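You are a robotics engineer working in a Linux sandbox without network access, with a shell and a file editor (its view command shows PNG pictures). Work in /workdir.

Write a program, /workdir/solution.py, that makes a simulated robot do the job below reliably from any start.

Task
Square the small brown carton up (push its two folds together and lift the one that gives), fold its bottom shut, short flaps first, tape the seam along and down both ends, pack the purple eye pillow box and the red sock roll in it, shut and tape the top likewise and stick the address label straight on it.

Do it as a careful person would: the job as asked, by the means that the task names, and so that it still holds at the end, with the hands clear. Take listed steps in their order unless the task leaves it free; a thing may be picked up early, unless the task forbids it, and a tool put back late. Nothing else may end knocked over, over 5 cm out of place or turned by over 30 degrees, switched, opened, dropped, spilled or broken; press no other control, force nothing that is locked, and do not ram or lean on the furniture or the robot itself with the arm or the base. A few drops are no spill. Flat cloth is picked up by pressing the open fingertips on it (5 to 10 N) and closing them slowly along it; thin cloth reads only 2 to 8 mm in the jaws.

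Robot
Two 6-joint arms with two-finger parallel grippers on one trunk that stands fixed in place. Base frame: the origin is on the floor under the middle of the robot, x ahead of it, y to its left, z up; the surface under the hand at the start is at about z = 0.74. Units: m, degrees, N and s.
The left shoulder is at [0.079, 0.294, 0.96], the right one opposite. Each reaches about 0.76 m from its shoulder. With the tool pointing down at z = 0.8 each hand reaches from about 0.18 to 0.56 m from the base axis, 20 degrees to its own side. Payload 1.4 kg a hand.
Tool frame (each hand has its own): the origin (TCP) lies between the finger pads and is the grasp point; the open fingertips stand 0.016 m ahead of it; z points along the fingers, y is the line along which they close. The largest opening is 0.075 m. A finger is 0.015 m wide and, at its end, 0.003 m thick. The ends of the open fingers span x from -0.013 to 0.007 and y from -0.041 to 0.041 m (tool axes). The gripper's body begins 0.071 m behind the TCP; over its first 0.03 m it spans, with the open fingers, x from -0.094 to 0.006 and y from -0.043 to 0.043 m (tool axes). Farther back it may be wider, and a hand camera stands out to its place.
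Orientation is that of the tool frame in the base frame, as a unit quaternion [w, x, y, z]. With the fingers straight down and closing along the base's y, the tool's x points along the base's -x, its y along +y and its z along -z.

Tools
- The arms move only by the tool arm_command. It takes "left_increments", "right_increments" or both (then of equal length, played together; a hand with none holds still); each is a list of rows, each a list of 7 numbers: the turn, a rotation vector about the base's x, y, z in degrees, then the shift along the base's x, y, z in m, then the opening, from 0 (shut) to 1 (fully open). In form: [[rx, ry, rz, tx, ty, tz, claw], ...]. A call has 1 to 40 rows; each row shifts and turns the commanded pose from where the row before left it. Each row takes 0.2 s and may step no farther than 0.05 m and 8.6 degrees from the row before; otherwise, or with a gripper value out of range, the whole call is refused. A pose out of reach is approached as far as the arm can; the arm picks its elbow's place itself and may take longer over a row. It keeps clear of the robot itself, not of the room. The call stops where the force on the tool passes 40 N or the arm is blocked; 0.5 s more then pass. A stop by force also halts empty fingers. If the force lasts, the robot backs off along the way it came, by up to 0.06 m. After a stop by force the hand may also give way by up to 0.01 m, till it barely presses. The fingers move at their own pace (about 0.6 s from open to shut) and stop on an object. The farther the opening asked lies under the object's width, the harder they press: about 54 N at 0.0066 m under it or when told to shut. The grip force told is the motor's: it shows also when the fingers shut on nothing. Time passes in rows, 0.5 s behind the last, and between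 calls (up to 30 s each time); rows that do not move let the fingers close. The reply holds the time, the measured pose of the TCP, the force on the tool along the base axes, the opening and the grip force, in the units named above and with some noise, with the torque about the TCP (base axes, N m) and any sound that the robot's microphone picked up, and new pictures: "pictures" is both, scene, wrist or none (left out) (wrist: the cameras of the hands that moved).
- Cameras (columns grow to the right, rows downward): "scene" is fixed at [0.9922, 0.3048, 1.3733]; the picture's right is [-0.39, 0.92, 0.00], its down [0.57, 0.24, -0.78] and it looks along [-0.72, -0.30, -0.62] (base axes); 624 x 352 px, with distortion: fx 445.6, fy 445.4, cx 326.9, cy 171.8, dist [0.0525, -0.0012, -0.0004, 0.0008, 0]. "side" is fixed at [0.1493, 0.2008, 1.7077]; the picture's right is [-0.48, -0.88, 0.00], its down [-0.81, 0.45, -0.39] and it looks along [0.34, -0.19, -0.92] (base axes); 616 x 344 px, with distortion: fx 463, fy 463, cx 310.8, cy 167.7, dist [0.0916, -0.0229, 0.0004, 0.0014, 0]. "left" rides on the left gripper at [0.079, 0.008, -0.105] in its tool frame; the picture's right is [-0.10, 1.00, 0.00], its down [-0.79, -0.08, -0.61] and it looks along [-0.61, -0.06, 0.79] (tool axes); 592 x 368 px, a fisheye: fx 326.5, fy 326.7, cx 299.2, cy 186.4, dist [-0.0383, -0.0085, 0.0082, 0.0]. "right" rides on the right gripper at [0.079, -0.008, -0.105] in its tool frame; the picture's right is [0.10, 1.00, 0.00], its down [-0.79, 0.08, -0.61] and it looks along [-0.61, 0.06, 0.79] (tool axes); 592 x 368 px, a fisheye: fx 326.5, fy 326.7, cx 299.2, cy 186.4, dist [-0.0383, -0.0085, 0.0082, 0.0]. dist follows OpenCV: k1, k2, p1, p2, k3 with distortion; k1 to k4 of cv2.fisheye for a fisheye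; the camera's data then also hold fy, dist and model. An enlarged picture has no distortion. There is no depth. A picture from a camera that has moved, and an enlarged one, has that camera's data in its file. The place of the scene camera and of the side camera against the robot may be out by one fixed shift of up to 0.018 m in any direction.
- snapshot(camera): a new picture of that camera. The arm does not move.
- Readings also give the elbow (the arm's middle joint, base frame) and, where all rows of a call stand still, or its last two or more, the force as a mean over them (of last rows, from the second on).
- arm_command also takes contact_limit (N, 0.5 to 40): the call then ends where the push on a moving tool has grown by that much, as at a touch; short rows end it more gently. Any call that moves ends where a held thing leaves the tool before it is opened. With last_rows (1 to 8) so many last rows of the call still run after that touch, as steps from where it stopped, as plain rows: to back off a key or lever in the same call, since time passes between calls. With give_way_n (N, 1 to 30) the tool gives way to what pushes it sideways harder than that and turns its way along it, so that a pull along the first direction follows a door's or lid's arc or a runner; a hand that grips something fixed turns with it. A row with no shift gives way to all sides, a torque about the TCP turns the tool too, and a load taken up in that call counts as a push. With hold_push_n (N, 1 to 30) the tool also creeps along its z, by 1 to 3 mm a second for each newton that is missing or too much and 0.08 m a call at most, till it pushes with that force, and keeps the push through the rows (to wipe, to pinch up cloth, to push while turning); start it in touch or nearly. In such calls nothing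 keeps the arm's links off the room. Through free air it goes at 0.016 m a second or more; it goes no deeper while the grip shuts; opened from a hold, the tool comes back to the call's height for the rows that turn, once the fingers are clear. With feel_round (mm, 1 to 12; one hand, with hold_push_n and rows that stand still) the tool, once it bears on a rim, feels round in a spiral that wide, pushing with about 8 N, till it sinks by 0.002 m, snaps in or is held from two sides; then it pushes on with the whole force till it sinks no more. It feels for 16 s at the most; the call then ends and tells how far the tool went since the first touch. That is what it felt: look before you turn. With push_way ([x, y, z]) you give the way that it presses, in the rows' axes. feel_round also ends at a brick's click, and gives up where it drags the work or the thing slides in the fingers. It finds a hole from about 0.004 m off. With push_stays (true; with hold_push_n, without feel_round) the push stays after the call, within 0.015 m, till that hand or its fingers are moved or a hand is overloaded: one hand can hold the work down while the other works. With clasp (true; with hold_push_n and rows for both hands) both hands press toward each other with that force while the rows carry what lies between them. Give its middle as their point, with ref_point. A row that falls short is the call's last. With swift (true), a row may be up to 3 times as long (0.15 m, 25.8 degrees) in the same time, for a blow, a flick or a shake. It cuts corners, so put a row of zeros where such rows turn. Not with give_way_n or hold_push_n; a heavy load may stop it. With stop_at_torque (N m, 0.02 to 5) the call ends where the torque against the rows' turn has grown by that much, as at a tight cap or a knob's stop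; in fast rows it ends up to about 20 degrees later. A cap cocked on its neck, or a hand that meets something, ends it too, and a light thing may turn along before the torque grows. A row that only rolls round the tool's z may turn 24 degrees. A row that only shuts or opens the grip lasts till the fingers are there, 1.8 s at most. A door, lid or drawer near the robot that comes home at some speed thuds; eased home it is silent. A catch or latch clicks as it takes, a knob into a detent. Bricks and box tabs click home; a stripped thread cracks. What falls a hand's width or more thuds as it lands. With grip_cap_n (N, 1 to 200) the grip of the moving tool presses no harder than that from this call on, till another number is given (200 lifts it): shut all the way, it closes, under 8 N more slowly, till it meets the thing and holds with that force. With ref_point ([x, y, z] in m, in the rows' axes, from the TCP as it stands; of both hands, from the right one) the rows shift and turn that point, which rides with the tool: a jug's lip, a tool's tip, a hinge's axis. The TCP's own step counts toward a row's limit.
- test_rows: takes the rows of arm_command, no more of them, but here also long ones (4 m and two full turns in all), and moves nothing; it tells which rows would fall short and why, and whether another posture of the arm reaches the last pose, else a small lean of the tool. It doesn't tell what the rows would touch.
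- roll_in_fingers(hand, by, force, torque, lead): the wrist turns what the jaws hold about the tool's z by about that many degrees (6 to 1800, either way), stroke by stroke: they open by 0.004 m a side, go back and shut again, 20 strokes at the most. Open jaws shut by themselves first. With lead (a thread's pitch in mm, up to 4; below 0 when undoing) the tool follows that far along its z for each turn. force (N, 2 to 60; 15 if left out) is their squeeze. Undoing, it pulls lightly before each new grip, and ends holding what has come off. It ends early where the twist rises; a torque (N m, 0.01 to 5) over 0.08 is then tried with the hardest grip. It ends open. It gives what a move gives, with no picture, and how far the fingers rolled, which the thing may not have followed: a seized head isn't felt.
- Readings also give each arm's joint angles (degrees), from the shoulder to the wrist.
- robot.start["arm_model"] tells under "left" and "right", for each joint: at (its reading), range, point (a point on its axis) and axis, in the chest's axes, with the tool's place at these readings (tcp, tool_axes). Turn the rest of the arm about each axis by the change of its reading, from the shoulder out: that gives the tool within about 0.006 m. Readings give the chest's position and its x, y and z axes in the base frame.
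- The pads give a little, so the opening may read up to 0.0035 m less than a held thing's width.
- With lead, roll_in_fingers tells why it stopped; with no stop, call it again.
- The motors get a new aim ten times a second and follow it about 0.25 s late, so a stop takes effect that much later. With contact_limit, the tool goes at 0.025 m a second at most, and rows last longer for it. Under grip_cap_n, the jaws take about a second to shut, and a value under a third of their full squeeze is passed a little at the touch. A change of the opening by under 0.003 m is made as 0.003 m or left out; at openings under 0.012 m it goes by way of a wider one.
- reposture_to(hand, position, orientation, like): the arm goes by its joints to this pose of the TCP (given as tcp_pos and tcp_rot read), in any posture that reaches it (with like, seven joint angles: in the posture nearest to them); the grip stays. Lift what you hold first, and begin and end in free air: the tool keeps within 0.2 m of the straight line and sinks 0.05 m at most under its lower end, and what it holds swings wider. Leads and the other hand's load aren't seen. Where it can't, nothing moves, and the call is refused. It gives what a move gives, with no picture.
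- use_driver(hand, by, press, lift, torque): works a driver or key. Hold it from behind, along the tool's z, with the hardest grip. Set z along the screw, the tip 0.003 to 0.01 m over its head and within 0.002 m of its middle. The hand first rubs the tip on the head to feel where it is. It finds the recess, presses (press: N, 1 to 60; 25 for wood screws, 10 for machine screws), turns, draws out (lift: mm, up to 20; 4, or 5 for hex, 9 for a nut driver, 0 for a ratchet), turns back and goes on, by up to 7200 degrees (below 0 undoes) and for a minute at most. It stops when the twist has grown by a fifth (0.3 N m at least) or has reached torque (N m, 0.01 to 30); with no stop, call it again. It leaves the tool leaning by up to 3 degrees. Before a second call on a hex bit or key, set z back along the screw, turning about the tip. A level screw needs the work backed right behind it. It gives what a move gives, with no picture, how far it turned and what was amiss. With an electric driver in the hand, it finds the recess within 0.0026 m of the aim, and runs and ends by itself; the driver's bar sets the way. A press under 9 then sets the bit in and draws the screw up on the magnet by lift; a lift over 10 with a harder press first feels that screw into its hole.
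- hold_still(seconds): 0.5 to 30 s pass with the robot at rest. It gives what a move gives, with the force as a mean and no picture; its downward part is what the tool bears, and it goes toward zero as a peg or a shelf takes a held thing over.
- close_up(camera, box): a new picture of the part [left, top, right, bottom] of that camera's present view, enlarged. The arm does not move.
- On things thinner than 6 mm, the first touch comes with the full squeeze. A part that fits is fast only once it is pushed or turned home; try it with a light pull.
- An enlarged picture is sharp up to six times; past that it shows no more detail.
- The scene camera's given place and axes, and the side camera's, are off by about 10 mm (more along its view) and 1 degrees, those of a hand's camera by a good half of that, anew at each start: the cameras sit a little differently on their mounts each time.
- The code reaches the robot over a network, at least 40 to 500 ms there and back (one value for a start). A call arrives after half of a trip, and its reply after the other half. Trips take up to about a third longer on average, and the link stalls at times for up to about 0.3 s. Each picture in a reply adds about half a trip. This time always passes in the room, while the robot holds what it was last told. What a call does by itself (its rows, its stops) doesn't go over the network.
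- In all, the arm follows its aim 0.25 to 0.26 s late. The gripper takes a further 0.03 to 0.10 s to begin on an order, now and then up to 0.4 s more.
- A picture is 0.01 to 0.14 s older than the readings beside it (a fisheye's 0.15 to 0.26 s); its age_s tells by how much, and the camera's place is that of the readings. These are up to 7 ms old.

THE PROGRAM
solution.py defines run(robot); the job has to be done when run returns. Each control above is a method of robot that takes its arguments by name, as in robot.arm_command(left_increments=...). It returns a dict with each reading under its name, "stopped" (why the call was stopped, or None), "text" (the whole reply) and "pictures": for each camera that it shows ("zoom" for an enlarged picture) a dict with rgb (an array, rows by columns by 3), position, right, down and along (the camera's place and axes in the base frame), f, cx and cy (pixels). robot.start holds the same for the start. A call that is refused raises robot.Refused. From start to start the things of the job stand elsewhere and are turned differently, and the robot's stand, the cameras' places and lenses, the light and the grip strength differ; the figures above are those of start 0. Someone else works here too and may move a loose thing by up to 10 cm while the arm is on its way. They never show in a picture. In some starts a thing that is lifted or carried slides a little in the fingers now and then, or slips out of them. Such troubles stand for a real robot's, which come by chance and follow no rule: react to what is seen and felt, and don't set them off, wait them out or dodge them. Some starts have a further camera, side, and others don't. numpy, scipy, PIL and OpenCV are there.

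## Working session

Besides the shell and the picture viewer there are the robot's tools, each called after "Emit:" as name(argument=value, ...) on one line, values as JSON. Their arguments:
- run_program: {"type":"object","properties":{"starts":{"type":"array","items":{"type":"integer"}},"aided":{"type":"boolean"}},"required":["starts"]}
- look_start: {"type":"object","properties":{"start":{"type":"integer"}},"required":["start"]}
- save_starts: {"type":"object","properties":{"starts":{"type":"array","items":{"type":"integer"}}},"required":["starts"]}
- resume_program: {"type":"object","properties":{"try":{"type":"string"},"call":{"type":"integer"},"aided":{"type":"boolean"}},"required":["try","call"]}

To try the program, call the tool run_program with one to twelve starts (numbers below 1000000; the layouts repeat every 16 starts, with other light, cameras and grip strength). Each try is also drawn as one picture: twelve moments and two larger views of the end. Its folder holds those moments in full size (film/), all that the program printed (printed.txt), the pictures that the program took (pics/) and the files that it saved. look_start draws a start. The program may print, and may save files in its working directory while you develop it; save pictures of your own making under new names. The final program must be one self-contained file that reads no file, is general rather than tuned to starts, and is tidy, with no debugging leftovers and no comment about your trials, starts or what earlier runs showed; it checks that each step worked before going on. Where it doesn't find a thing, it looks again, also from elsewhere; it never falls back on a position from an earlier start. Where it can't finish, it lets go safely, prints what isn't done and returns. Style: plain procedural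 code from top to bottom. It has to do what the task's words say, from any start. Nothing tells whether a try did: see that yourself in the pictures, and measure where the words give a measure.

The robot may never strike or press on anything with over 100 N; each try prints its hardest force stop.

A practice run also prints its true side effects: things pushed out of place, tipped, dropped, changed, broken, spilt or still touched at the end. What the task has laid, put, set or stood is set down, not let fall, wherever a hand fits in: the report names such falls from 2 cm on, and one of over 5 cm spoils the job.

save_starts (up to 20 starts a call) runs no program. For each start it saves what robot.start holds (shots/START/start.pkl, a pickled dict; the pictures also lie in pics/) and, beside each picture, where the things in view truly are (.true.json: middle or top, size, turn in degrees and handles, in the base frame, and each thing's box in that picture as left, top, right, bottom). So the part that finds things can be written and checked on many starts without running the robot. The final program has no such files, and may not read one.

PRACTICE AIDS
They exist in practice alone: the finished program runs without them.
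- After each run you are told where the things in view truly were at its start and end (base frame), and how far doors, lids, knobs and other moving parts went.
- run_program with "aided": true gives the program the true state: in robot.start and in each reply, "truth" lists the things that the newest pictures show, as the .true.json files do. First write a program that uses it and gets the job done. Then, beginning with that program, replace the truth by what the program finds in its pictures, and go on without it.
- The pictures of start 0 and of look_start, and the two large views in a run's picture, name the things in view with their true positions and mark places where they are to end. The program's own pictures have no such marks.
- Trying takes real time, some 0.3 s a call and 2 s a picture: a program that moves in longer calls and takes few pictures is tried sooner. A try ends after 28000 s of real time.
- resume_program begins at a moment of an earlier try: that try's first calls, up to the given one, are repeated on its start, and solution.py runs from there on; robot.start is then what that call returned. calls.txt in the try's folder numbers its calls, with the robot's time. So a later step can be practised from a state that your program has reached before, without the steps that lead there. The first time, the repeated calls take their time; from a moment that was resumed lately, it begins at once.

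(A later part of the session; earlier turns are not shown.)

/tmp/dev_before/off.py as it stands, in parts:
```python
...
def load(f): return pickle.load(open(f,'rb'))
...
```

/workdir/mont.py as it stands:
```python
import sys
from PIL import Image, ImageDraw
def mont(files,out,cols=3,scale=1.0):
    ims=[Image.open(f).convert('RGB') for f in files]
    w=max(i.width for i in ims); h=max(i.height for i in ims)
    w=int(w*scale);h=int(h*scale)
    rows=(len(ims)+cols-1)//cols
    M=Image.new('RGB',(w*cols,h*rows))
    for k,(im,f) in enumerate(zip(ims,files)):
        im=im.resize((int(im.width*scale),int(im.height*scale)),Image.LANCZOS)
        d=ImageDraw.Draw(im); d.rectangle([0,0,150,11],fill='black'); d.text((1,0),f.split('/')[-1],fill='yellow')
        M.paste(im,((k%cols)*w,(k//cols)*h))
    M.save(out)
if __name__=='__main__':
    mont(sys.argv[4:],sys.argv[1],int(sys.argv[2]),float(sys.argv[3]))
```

```bash
cd /workdir && cat proof.py && ls runs | grep '^131' && for d in runs/131_start*; do echo "== $d"; cat $d/printed.txt | tail -5; done
```

```text
"""proof.py RUN start... : montage of the pictures taken after each taping and after the label."""
import sys, glob, os
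from PIL import Image, ImageDraw
run, starts = sys.argv[1], sys.argv[2:]
rows = []
for s in starts:
    d = f'runs/{run}_start{s}/pics/'
    pics = sorted((int(os.path.basename(f).split('_')[0]), os.path.basename(f)[:-4].split('_')[1]) for f in glob.glob(d + '*.png'))
    pics = [p for p in pics if p[0] > 0]
    tapes = [i for i in range(5, len(pics)) if pics[i][0] - pics[i - 1][0] >= 52 and all(p[1] == 'right' for p in pics[i - 4:i]) and pics[i][0] > 200]
    last = max(i for i, p in enumerate(pics) if p[1] == 'left')
    lab = max(i for i in range(1, len(pics)) if pics[i][0] - pics[i - 1][0] >= 28 and pics[i - 1][1] == 'left' and pics[i][1] == 'left')
    print(s, [pics[i][0] for i in tapes], pics[lab][0])
    take = [tapes[0], tapes[0] + 2, tapes[-1], tapes[-1] + 2, lab + 1]
    rows.append([(s, d + '%03d_%s.png' % pics[i]) for i in take])
w, h = 340, 270
M = Image.new('RGB', (w * 5, h * len(rows)))
for r, row in enumerate(rows):
    for c, (s, f) in enumerate(row):
        im = Image.open(f).convert('RGB').crop((126, 0, 466, 270))
        dr = ImageDraw.Draw(im); dr.rectangle([0, 0, 170, 11], fill='black'); dr.text((1, 0), f"{s} {['bottom near','bottom far','top near','top far','label'][c]} {os.path.basename(f)[:-4]}", fill='yellow')
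        M.paste(im, (c * w, r * h))
M.save(f'/tmp/proof_{starts[0]}.png')
131_start192
131_start193
131_start194
131_start195
131_start196
131_start197
131_start198
131_start199
131_start200
131_start201
131_start204
131_start207
== runs/131_start192
== runs/131_start193
== runs/131_start194
== runs/131_start195
== runs/131_start196
== runs/131_start197
== runs/131_start198
== runs/131_start199
== runs/131_start200
== runs/131_start201
== runs/131_start204
Not done as asked: the label is on, but 9 degrees askew.
== runs/131_start207
```

```bash
cd /workdir && wc -l solution.py && cmp solution.py final_131.py && echo same
```

```text
2525 solution.py
same
```

```bash
cd /workdir
python3 proof.py 131 192 193 194 195; python3 proof.py 131 196 197 198 199; python3 proof.py 131 200 201 204 207
```

```text
192 [402, 756] 809
193 [428, 779] 834
194 [443, 789] 842
195 [434, 788] 846
196 [374, 765] 818
197 [433, 793] 848
198 [398, 746] 800
199 [432, 776] 897
200 [424, 769] 824
201 [438, 789] 843
204 [378, 735] 791
207 [385, 750] 804
```

View /tmp/proof_192.png

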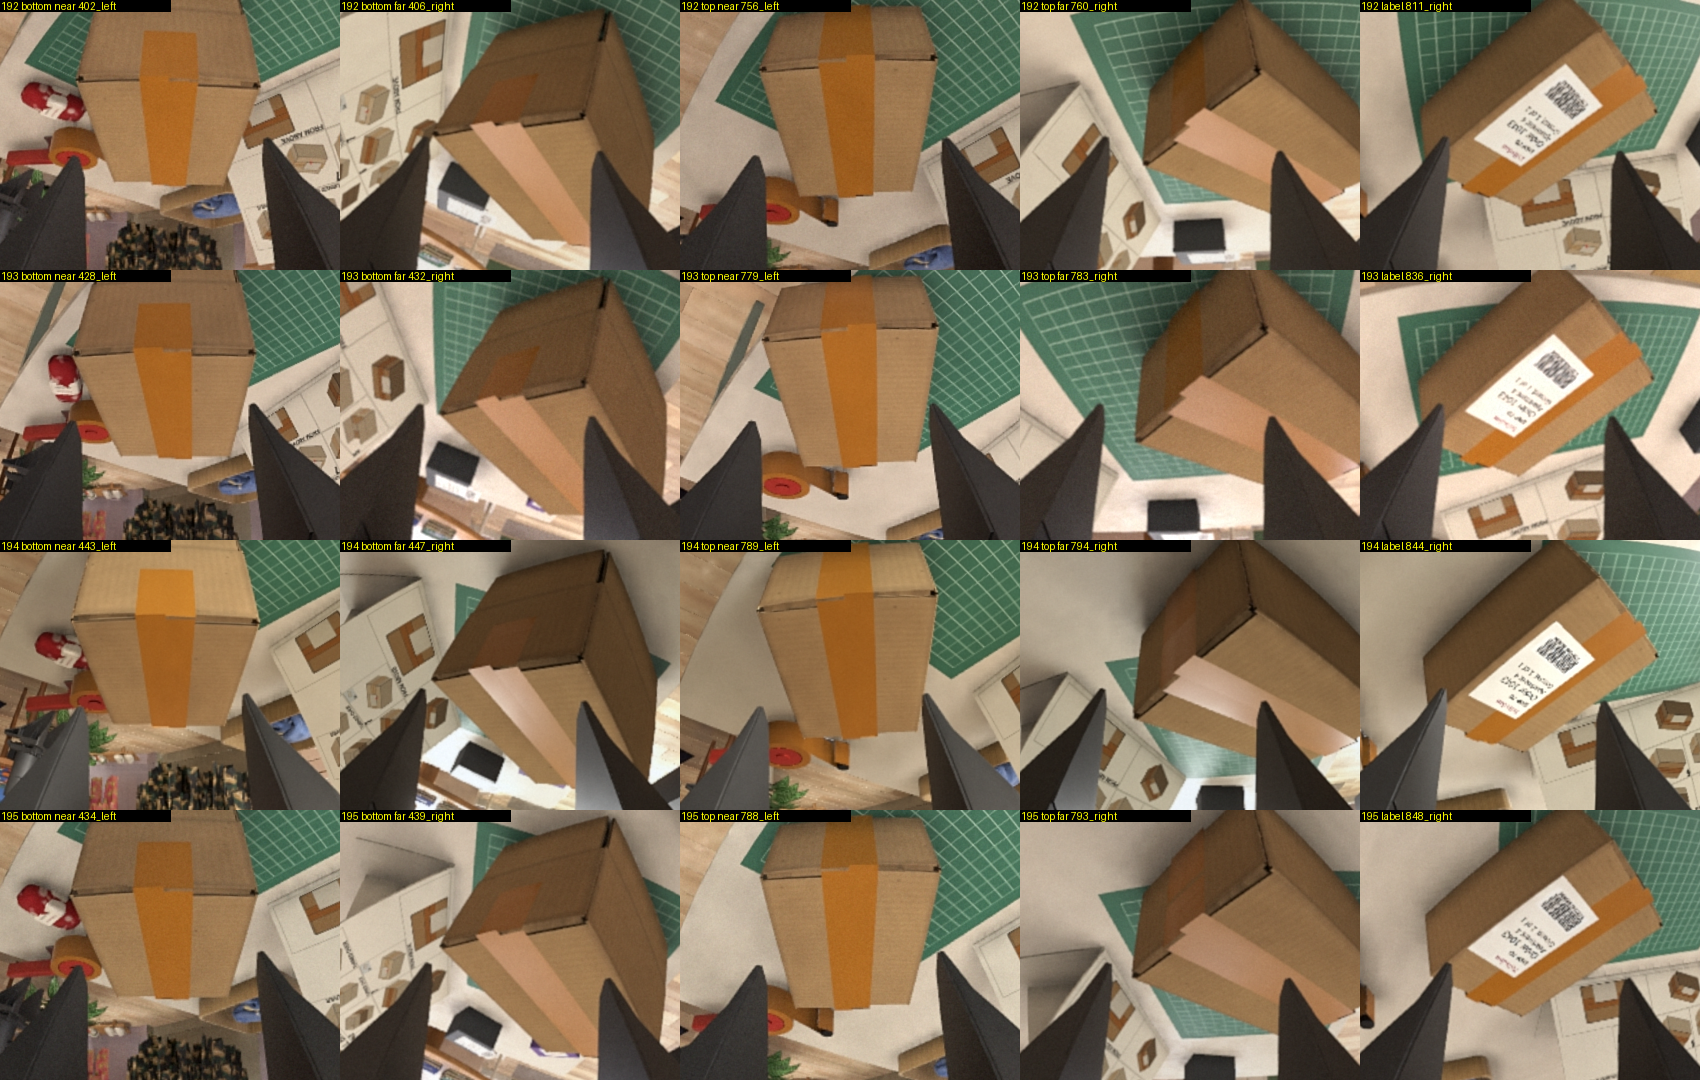

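View /tmp/proof_196.png

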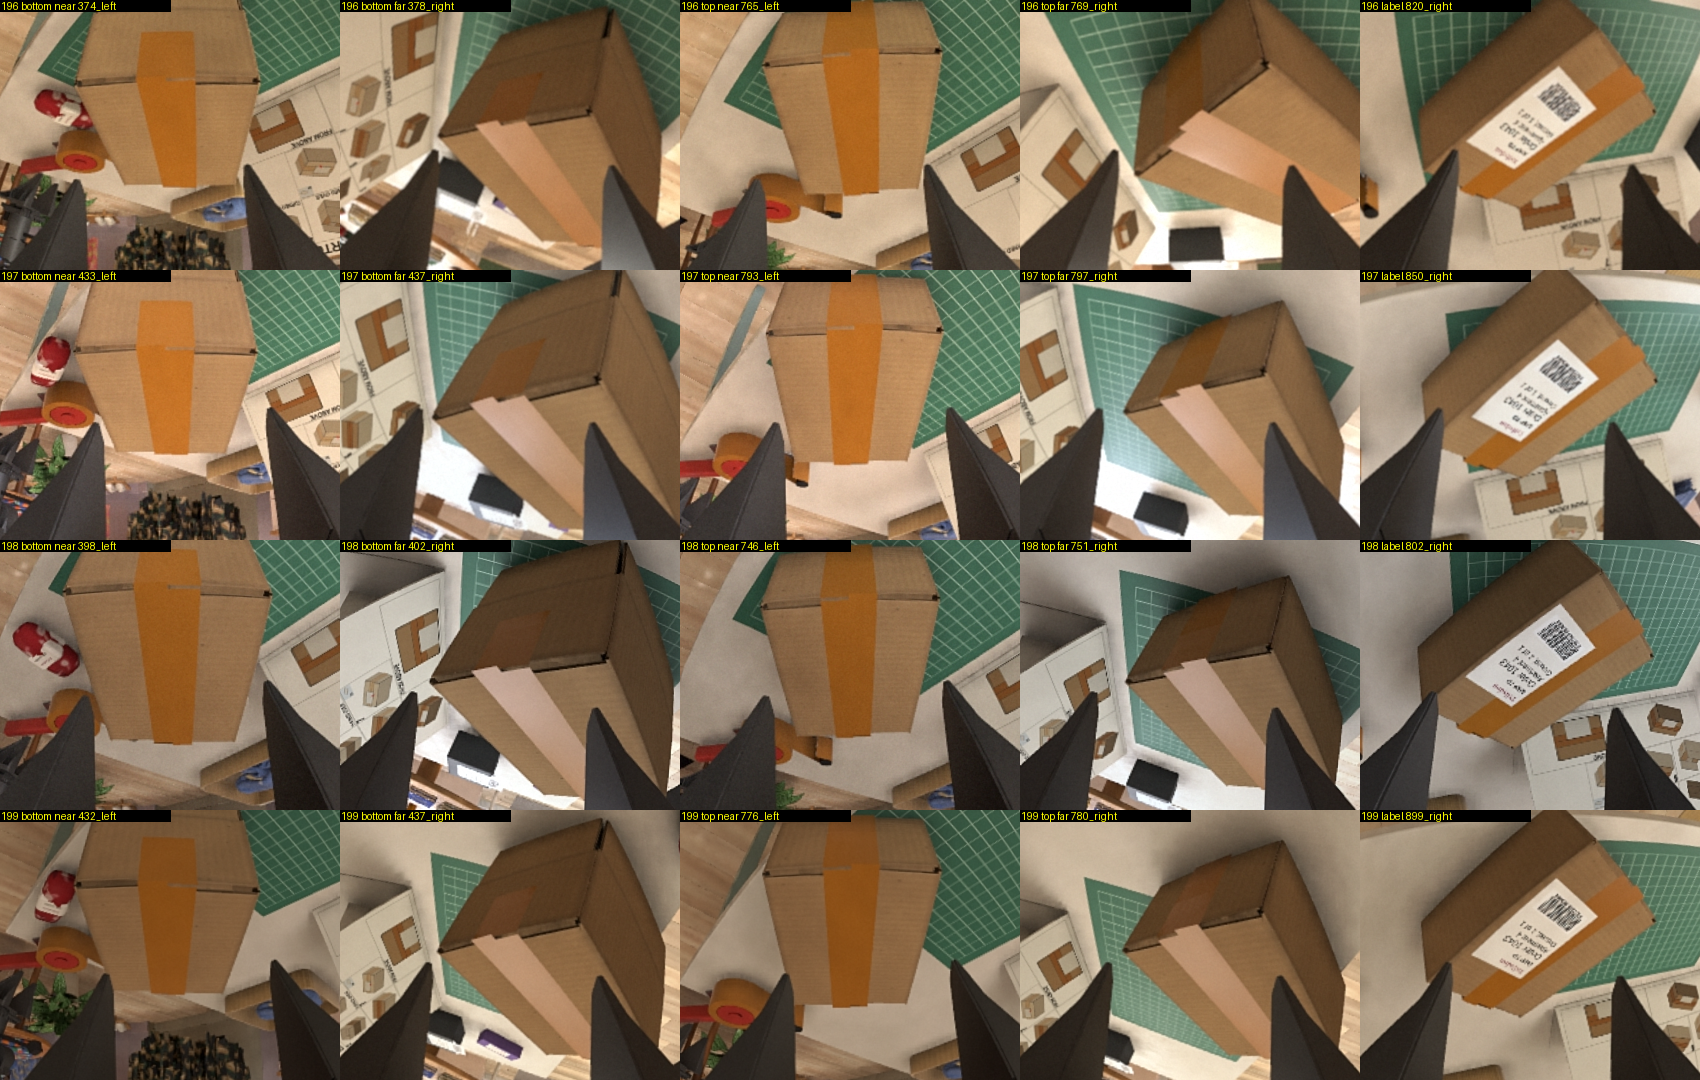

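View /tmp/proof_200.png

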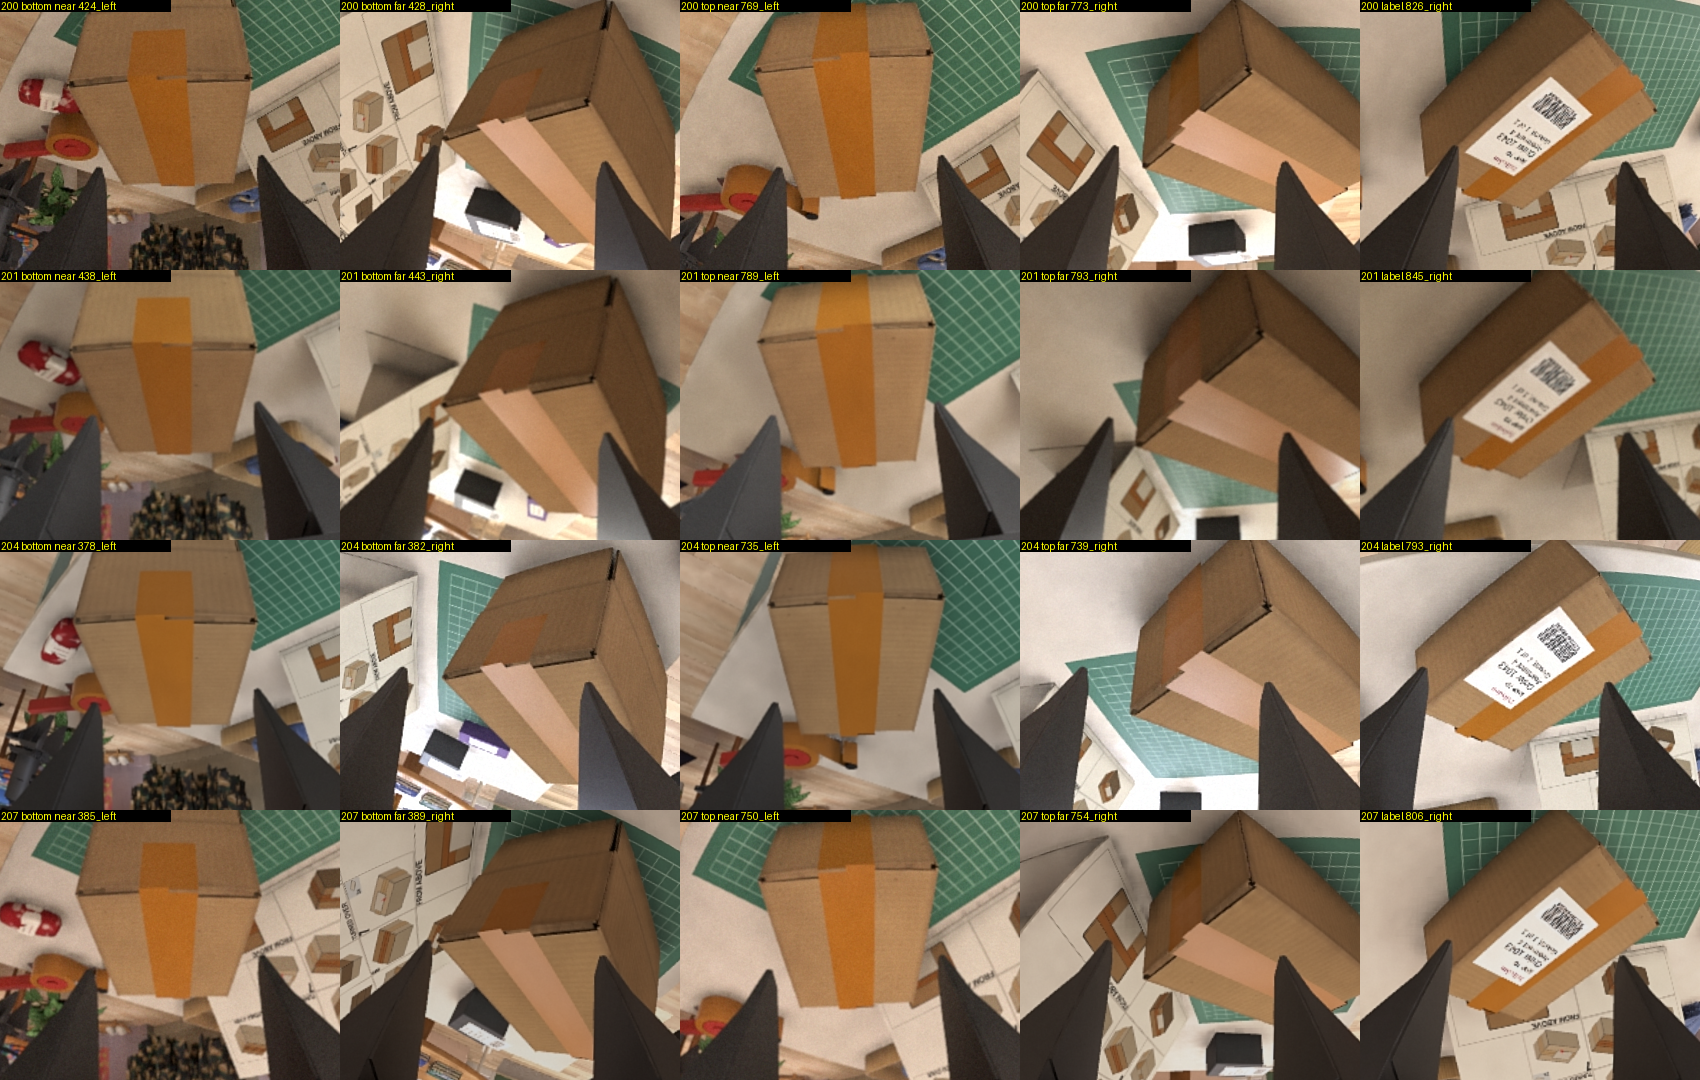

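```bash
cd /workdir && grep -n -i -E 'force|stop' runs/131_start199/calls.txt | head -20; sed -n '1,3p' runs/131_start199/calls.txt; wc -l runs/131_start199/calls.txt; ls runs/131_start199/; ls runs/131_start199/pics | grep png | tail -60 | tr '\n' ' '
```

```text
1 1.9 s arm_command
2 4.2 s arm_command
3 4.6 s snapshot
862 runs/131_start199/calls.txt
calls.txt
film
film.png
pics
printed.txt
solution.py
512_left.png 525_left.png 528_left.png 530_right.png 533_right.png 535_right.png 537_right.png 539_right.png 543_right.png 557_left.png 559_left.png 561_right.png 563_right.png 593_left.png 595_right.png 597_right.png 649_left.png 652_right.png 654_right.png 657_left.png 659_right.png 661_right.png 683_left.png 685_right.png 700_right.png 703_right.png 705_right.png 707_right.png 711_right.png 776_left.png 778_right.png 780_right.png 782_left.png 784_right.png 787_left.png 792_left.png 794_left.png 801_left.png 804_left.png 807_left.png 809_left.png 822_left.png 824_right.png 827_left.png 831_left.png 833_left.png 846_left.png 849_right.png 852_left.png 856_left.png 858_left.png 865_left.png 897_left.png 899_right.png 901_right.png 903_right.png 906_right.png 908_right.png 911_right.png 920_right.png 
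```

```bash
cd /workdir && cat dev/h_label.py
```

```text
# ---------------------------------------------------------------- the label
# The label's frame has x from its free end to its far end and z up.

def label_grip(L, pitch, roll, along, up):
    return L @ at_tip(aim(turn(EY, pitch) @ EX, roll * EY), (along, 0, up), vec(0, 0, 0.016))


def take_label():
    """Pinches the label's free end and peels it off the feeder; returns to which side the hand's camera is."""
    for _ in range(4):
        L = locate("label")
        S["claw"]["left"] = 0.5
        grips = [(roll, pitch, label_grip(L, pitch, roll, -0.043, 0)) for roll in (-1, 1) for pitch in (35, 45)]
        rating, roll, T = max(((min(ease("left", [T, backed(T, 0.04)], ("label", "arm")), 0.6) - pitch / 200 - roll / 10, roll, T)
                               for roll, pitch, T in grips), key=lambda o: o[0])
        print("take label", round(rating, 2), roll)  # dev
        if rating < -0.4:
            raise Trouble("the left hand cannot reach the label")
        travel("left", backed(T, 0.04), 0.5, exact=True)
        if not unmoved("label"):
            continue
        move({"left": T}, step=0.008)
        if not unmoved("label"):
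            move({"left": backed(T, 0.04)})
            continue
        settle({"left": T})
        move({}, {"left": 0.2}, wait=1, grip_cap_n=200)
        move({"left": shifted(T, 0.012 * EZ)}, {"left": 0.0}, step=0.005, wait=4)
        move({"left": [shifted(T, up * EZ - back * L[:3, 0]) for back, up in ((0.01, 0.016), (0.02, 0.026), (0.03, 0.05), (0.04, 0.1))]}, step=0.005)
        if shows([look("left")], [("dark", block((-0.02, 0.05), (-0.03, 0.03), (0,)))], L, -0.3):
            print("  label off", S["why"])  # dev
            S["load"]["left"] = np.array([(x, 0.01 * roll * k, z, 0.025) for k, z in enumerate((0.03, 0.065, 0.1)) for x in (-0.02, 0.02)])
            return roll
        print("  label still on", S["why"])  # dev
    raise Trouble("the label does not come off its feeder")


def lay_label(roll):
    """Lays the held label on a long flap, far end first, and presses it on with the other hand; notes its place."""
    F, best = seam(), (-0.5, None, None, None)
    S["claw"].update(left=0.0, right=0.0)
    load, S["load"]["left"] = S["load"]["left"], None
    for side, pitch in itertools.product((1, -1), (24, 30, 36)):
        D = F @ pose(turn(EZ, 180), (0, side * 0.032, 0))
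        way = [label_grip(D, pitch, roll, 0.057 - 0.098 * math.cos(a), 0.098 * math.sin(a)) for a in np.radians((pitch + 14, 28, 20, 13, 7))]
        way = [shifted(way[0], 0.03 * EZ)] + way
        left = arm_at("left", way[-1])
        for lean, toward, spin in itertools.product((15, 30), range(-150, 1, 30), range(0, 360, 45)):
            R = D[:3, :3] @ turn(EZ, toward) @ turn(EY, lean) @ turn(EZ, spin) @ aim(-EZ, EX)
            poses = [at_tip(R, apply(D, (x, 0, 0))) for x in (0.045, 0)]
            rating = min(ease("left", way[::5], ("carton", "arm")), ease("right", poses, ("carton", "arm")))
            if rating > best[0]:
                rating = min(rating, apart(left, arm_at("right", poses[1])) / 0.02, 0.8) - pitch / 200 - lean / 300
                best = max(best, (rating, D, way, R), key=lambda b: b[0])
    rating, D, way, R = best
    print("label", round(rating, 2), D is not None and D[:3, 3])  # dev
    if D is None:
        raise Trouble("the hands cannot lay the label on")

    def press(x, force, rise=0.0):
        push("right", -force * EZ)
        move({"right": at_tip(R, apply(D, (x, 0, rise)), vec(0, 0, 0.016))}, step=0.012)

    def dab(x):
        for force, rise in ((0, 0.008), (0, 0), (7, 0)):
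            press(x, force, rise)

    S["load"]["left"] = load
    travel("left", way[0], exact=True)
    S["load"]["left"], S["label"] = None, inv(S["carton"]["T"]) @ D
    for T in way[1:]:
        mend(["left"], 0.8)
        move({"left": T}, step=0.008)
    travel("right", at_tip(R, apply(D, (0.04, 0, 0.03))), 0.0, exact=True)
    dab(0.04)
    press(0.04, 0, 0.008)
    dab(0.005)
    move({"left": shifted(way[-1], 0.004 * EZ)}, {"left": 0.15}, wait=2)
    move({"left": shifted(way[-1], 0.006 * EZ - 0.04 * D[:3, 0])}, step=0.005)
    travel("left", rest_pose("left"))
    press(0.005, 0, 0.008)
    for x in (-0.025, -0.047):
        dab(x)
        press(x, 0, 0.008)
    press(x, 0, 0.04)
    travel("right", rest_pose("right"))


def stick_label():
    """Sticks the label on beside the seam, and sees that it lies there, straight."""
    if "label" not in S and S["load"]["left"] is None:
        see_carton()
        travel("right", rest_pose("right"))
        S["camera side"] = take_label()
    if "label" not in S:
        lay_label(S["camera side"])
    see_carton()
    D = S["carton"]["T"] @ S["label"]
    paper = [("paper", block((-0.057, 0.057), (-0.038, 0.038), (0,)))]
    _, x = climb(lambda x: likeness(S["views"], paper, D @ pose(turn(EZ, x[2]), (x[0], x[1], 0)))[0], np.zeros(3), (0.008, 0.008, 6), 4)
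    print("label seen", (x * (1000, 1000, 1)).round(1), shows(S["views"], paper, D @ pose(turn(EZ, x[2]), (x[0], x[1], 0))), S["why"]); lab("label", inv(gauge()) @ D)  # dev
    if not shows(S["views"], paper, D @ pose(turn(EZ, x[2]), (x[0], x[1], 0)), 0.5):
        del S["label"]
        raise Trouble("the label is not on the carton")
    if abs(x[2]) > 8:
        print(f"Not done as asked: the label is on, but {abs(x[2]):.0f} degrees askew.")
```

```bash
cd /workdir && d=runs/131_start199/pics; python3 mont.py /tmp/m.png 4 0.7 $d/782_left.png $d/787_left.png $d/792_left.png $d/794_left.png $d/801_left.png $d/804_left.png $d/807_left.png $d/809_left.png $d/822_left.png $d/827_left.png $d/831_left.png $d/833_left.png $d/846_left.png $d/852_left.png $d/856_left.png $d/858_left.png $d/865_left.png; sed -n '715,815p' runs/131_start199/calls.txt | tr '\n' ';'
```

```text
715 1326.9 s arm_command;716 1328.8 s arm_command;717 1330.4 s arm_command;718 1334.2 s arm_command;719 1334.6 s snapshot;720 1342.3 s arm_command;721 1342.7 s snapshot;722 1348.2 s arm_command;723 1348.6 s snapshot;724 1349.9 s arm_command;725 1350.3 s snapshot;726 1355.5 s arm_command;727 1355.8 s snapshot;728 1358.3 s arm_command;729 1363.9 s arm_command;730 1364.2 s snapshot;731 1368.2 s arm_command;732 1369.2 s arm_command;733 1370.3 s arm_command;734 1371.4 s arm_command;735 1371.7 s snapshot;736 1373.8 s arm_command;737 1374.2 s snapshot;738 1375.5 s arm_command;739 1376.6 s arm_command;740 1377.7 s arm_command;741 1379.2 s arm_command;742 1381.4 s arm_command;743 1386.9 s arm_command;744 1387.3 s snapshot;745 1392.1 s arm_command;746 1392.5 s snapshot;747 1396.6 s arm_command;748 1397.7 s arm_command;749 1398.2 s snapshot;750 1400.3 s arm_command;751 1400.7 s snapshot;752 1402.1 s arm_command;753 1404.0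 s arm_command;754 1405.3 s arm_command;755 1406.8 s arm_command;756 1408.2 s arm_command;757 1409.7 s arm_command;758 1411.2 s arm_command;759 1415.1 s arm_command;760 1416.2 s reposture_to;761 1417.3 s arm_command;762 1418.3 s reposture_to;763 1422.1 s arm_command;764 1422.5 s snapshot;765 1424.8 s arm_command;766 1425.2 s snapshot;767 1427.6 s arm_command;768 1433.2 s arm_command;769 1433.5 s snapshot;770 1438.2 s arm_command;771 1439.3 s arm_command;772 1440.6 s arm_command;773 1440.9 s snapshot;774 1443.0 s arm_command;775 1443.4 s snapshot;776 1444.9 s arm_command;777 1446.8 s arm_command;778 1448.0 s arm_command;779 1449.5 s arm_command;780 1451.0 s arm_command;781 1452.5 s arm_command;782 1454.0 s arm_command;783 1457.9 s arm_command;784 1458.9 s reposture_to;785 1460.0 s arm_command;786 1461.1 s reposture_to;787 1464.8 s arm_command;788 1465.2 s snapshot;789 1467.6 s arm_command;790 1467.9 s snapshot;791 1470.4 s arm_command;792 1476.0 s arm_command;793 1476.3 s snapshot;794 1480.2 s arm_command;795 1481.3 s arm_command;796 1482.4 s arm_command;797 1482.8 s snapshot;798 1484.9 s arm_command;799 1485.2 s snapshot;800 1486.6 s arm_command;801 1487.6 s arm_command;802 1489.1 s arm_command;803 1491.4 s arm_command;804 1494.6 s arm_command;805 1498.1 s arm_command;806 1498.5 s snapshot;807 1506.3 s arm_command;808 1507.4 s arm_command;809 1509.1 s arm_command;810 1510.5 s arm_command;811 1511.8 s arm_command;812 1513.1 s arm_command;813 1514.4 s arm_command;814 1517.3 s arm_command;815 1518.5 s arm_command;
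```

View /tmp/m.png

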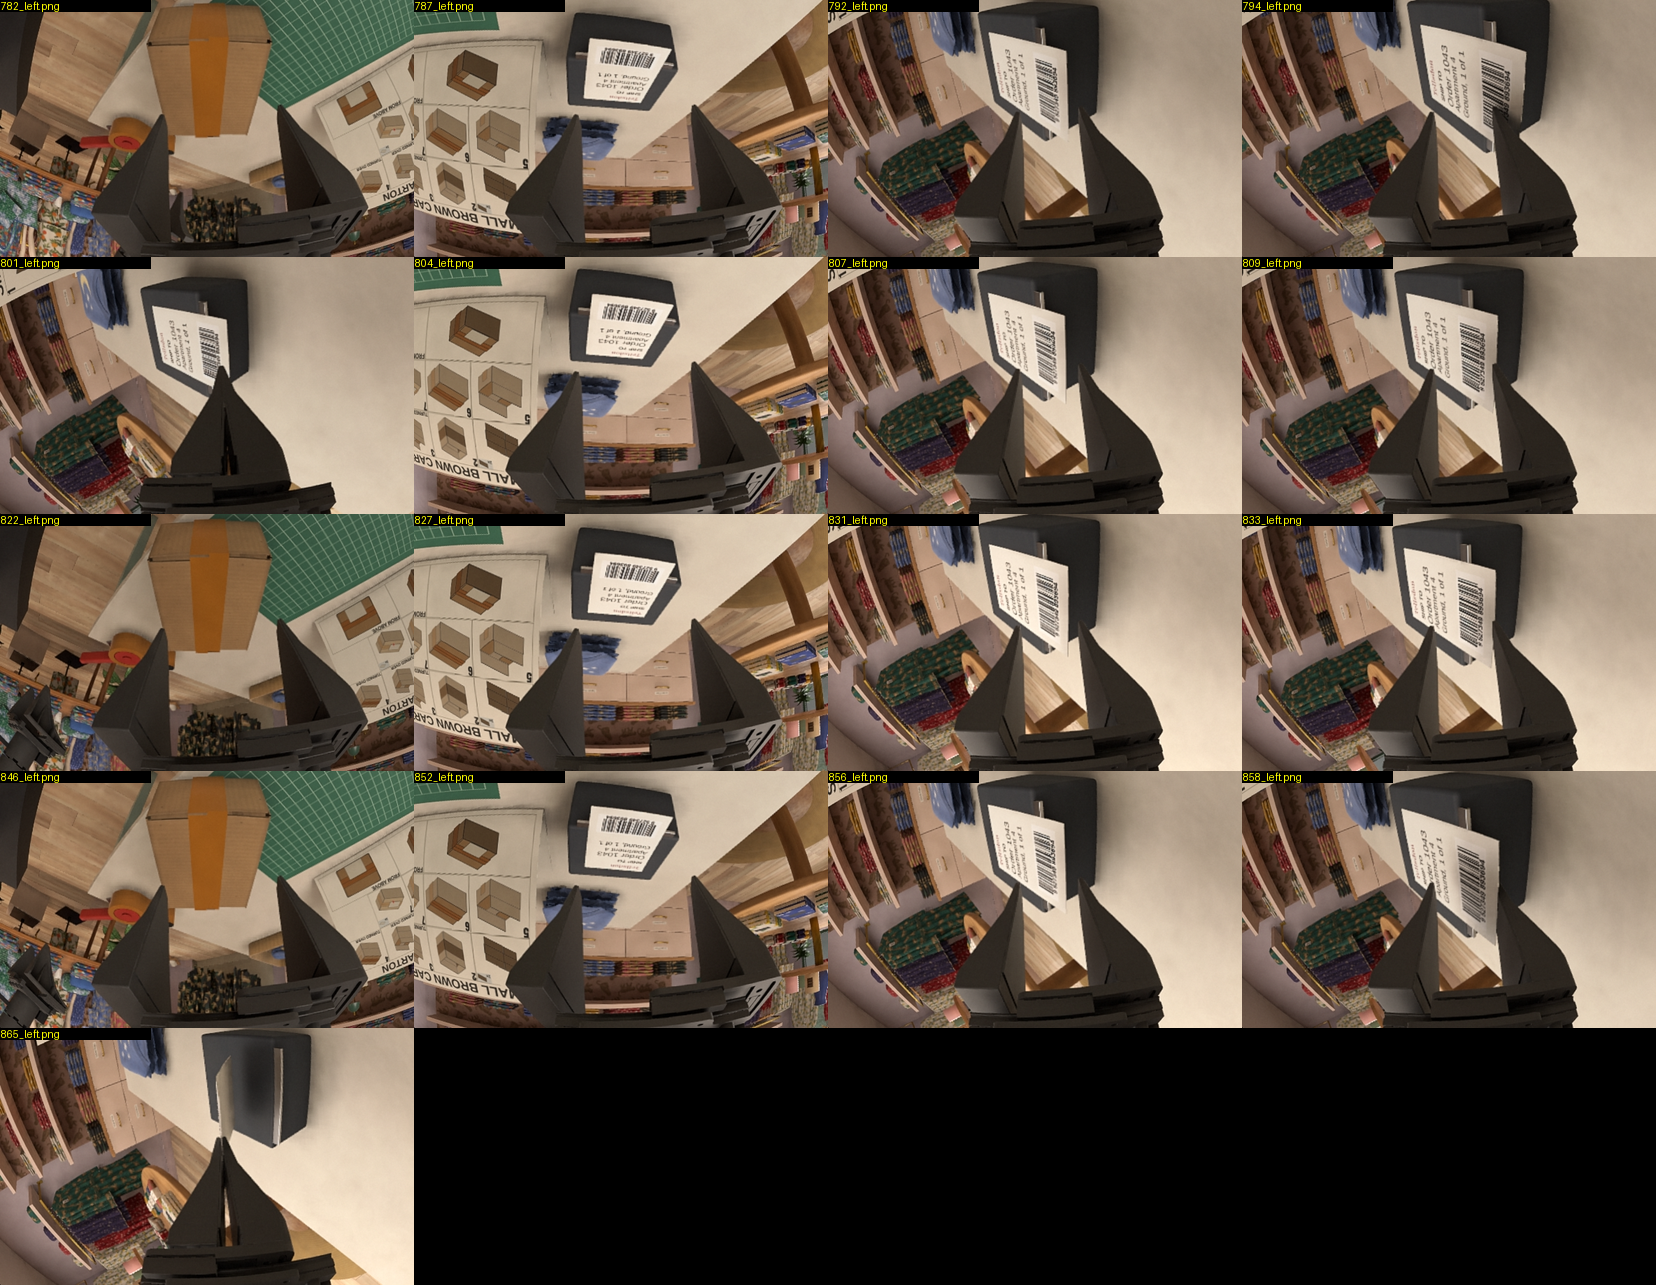

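```bash
cd /workdir && python3 - <<'EOF'
from PIL import Image, ImageDraw
import json
d='runs/131_start199/pics/'
fs=['792','794','807','809','831','833','856','858']
M=Image.new('RGB',(4*440,2*480))
for i,f in enumerate(fs):
    im=Image.open(d+f+'_left.png').convert('RGB').crop((200,20,420,260)).resize((440,480),Image.LANCZOS)
    ImageDraw.Draw(im).text((3,3),f,fill='yellow')
    M.paste(im,((i//2)*440,(i%2)*480))
    j=json.load(open(d+f+'_left.json'))
    print(f,{k:j[k] for k in j if k in('position','along','right')})
M.save('/tmp/m.png')
EOF
python3 - <<'EOF'
import glob
print(sorted(glob.glob('/workdir/runs/131_start199/film/*')))
EOF
```

```text
792 {'position': [0.5295, 0.3835, 0.8945], 'right': [-0.5992, 0.0947, -0.795], 'along': [0.633, 0.6641, -0.398]}
794 {'position': [0.5643, 0.3903, 0.8872], 'right': [-0.5719, 0.1045, -0.8136], 'along': [0.6409, 0.6761, -0.3637]}
807 {'position': [0.5297, 0.3771, 0.8932], 'right': [-0.601, 0.0836, -0.7948], 'along': [0.623, 0.6722, -0.4002]}
809 {'position': [0.5485, 0.3848, 0.8948], 'right': [-0.6207, 0.0668, -0.7812], 'along': [0.6253, 0.6432, -0.4419]}
831 {'position': [0.5323, 0.3786, 0.8944], 'right': [-0.6021, 0.078, -0.7947], 'along': [0.6161, 0.6784, -0.4002]}
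833 {'position': [0.5495, 0.387, 0.896], 'right': [-0.6305, 0.0511, -0.7746], 'along': [0.6156, 0.6408, -0.4588]}
856 {'position': [0.5275, 0.3818, 0.8942], 'right': [-0.6, 0.0928, -0.7946], 'along': [0.6335, 0.6616, -0.4011]}
858 {'position': [0.5619, 0.3847, 0.874], 'right': [-0.5875, 0.0982, -0.8032], 'along': [0.6377, 0.6672, -0.3849]}
['/workdir/runs/131_start199/film/00_0s.png', '/workdir/runs/131_start199/film/01_52s.png', '/workdir/runs/131_start199/film/02_124s.png', '/workdir/runs/131_start199/film/03_174s.png', '/workdir/runs/131_start199/film/04_246s.png', '/workdir/runs/131_start199/film/05_384s.png', '/workdir/runs/131_start199/film/06_536s.png', '/workdir/runs/131_start199/film/07_823s.png', '/workdir/runs/131_start199/film/08_965s.png', '/workdir/runs/131_start199/film/09_1128s.png', '/workdir/runs/131_start199/film/10_1392s.png', '/workdir/runs/131_start199/film/11_1595s.png']
```

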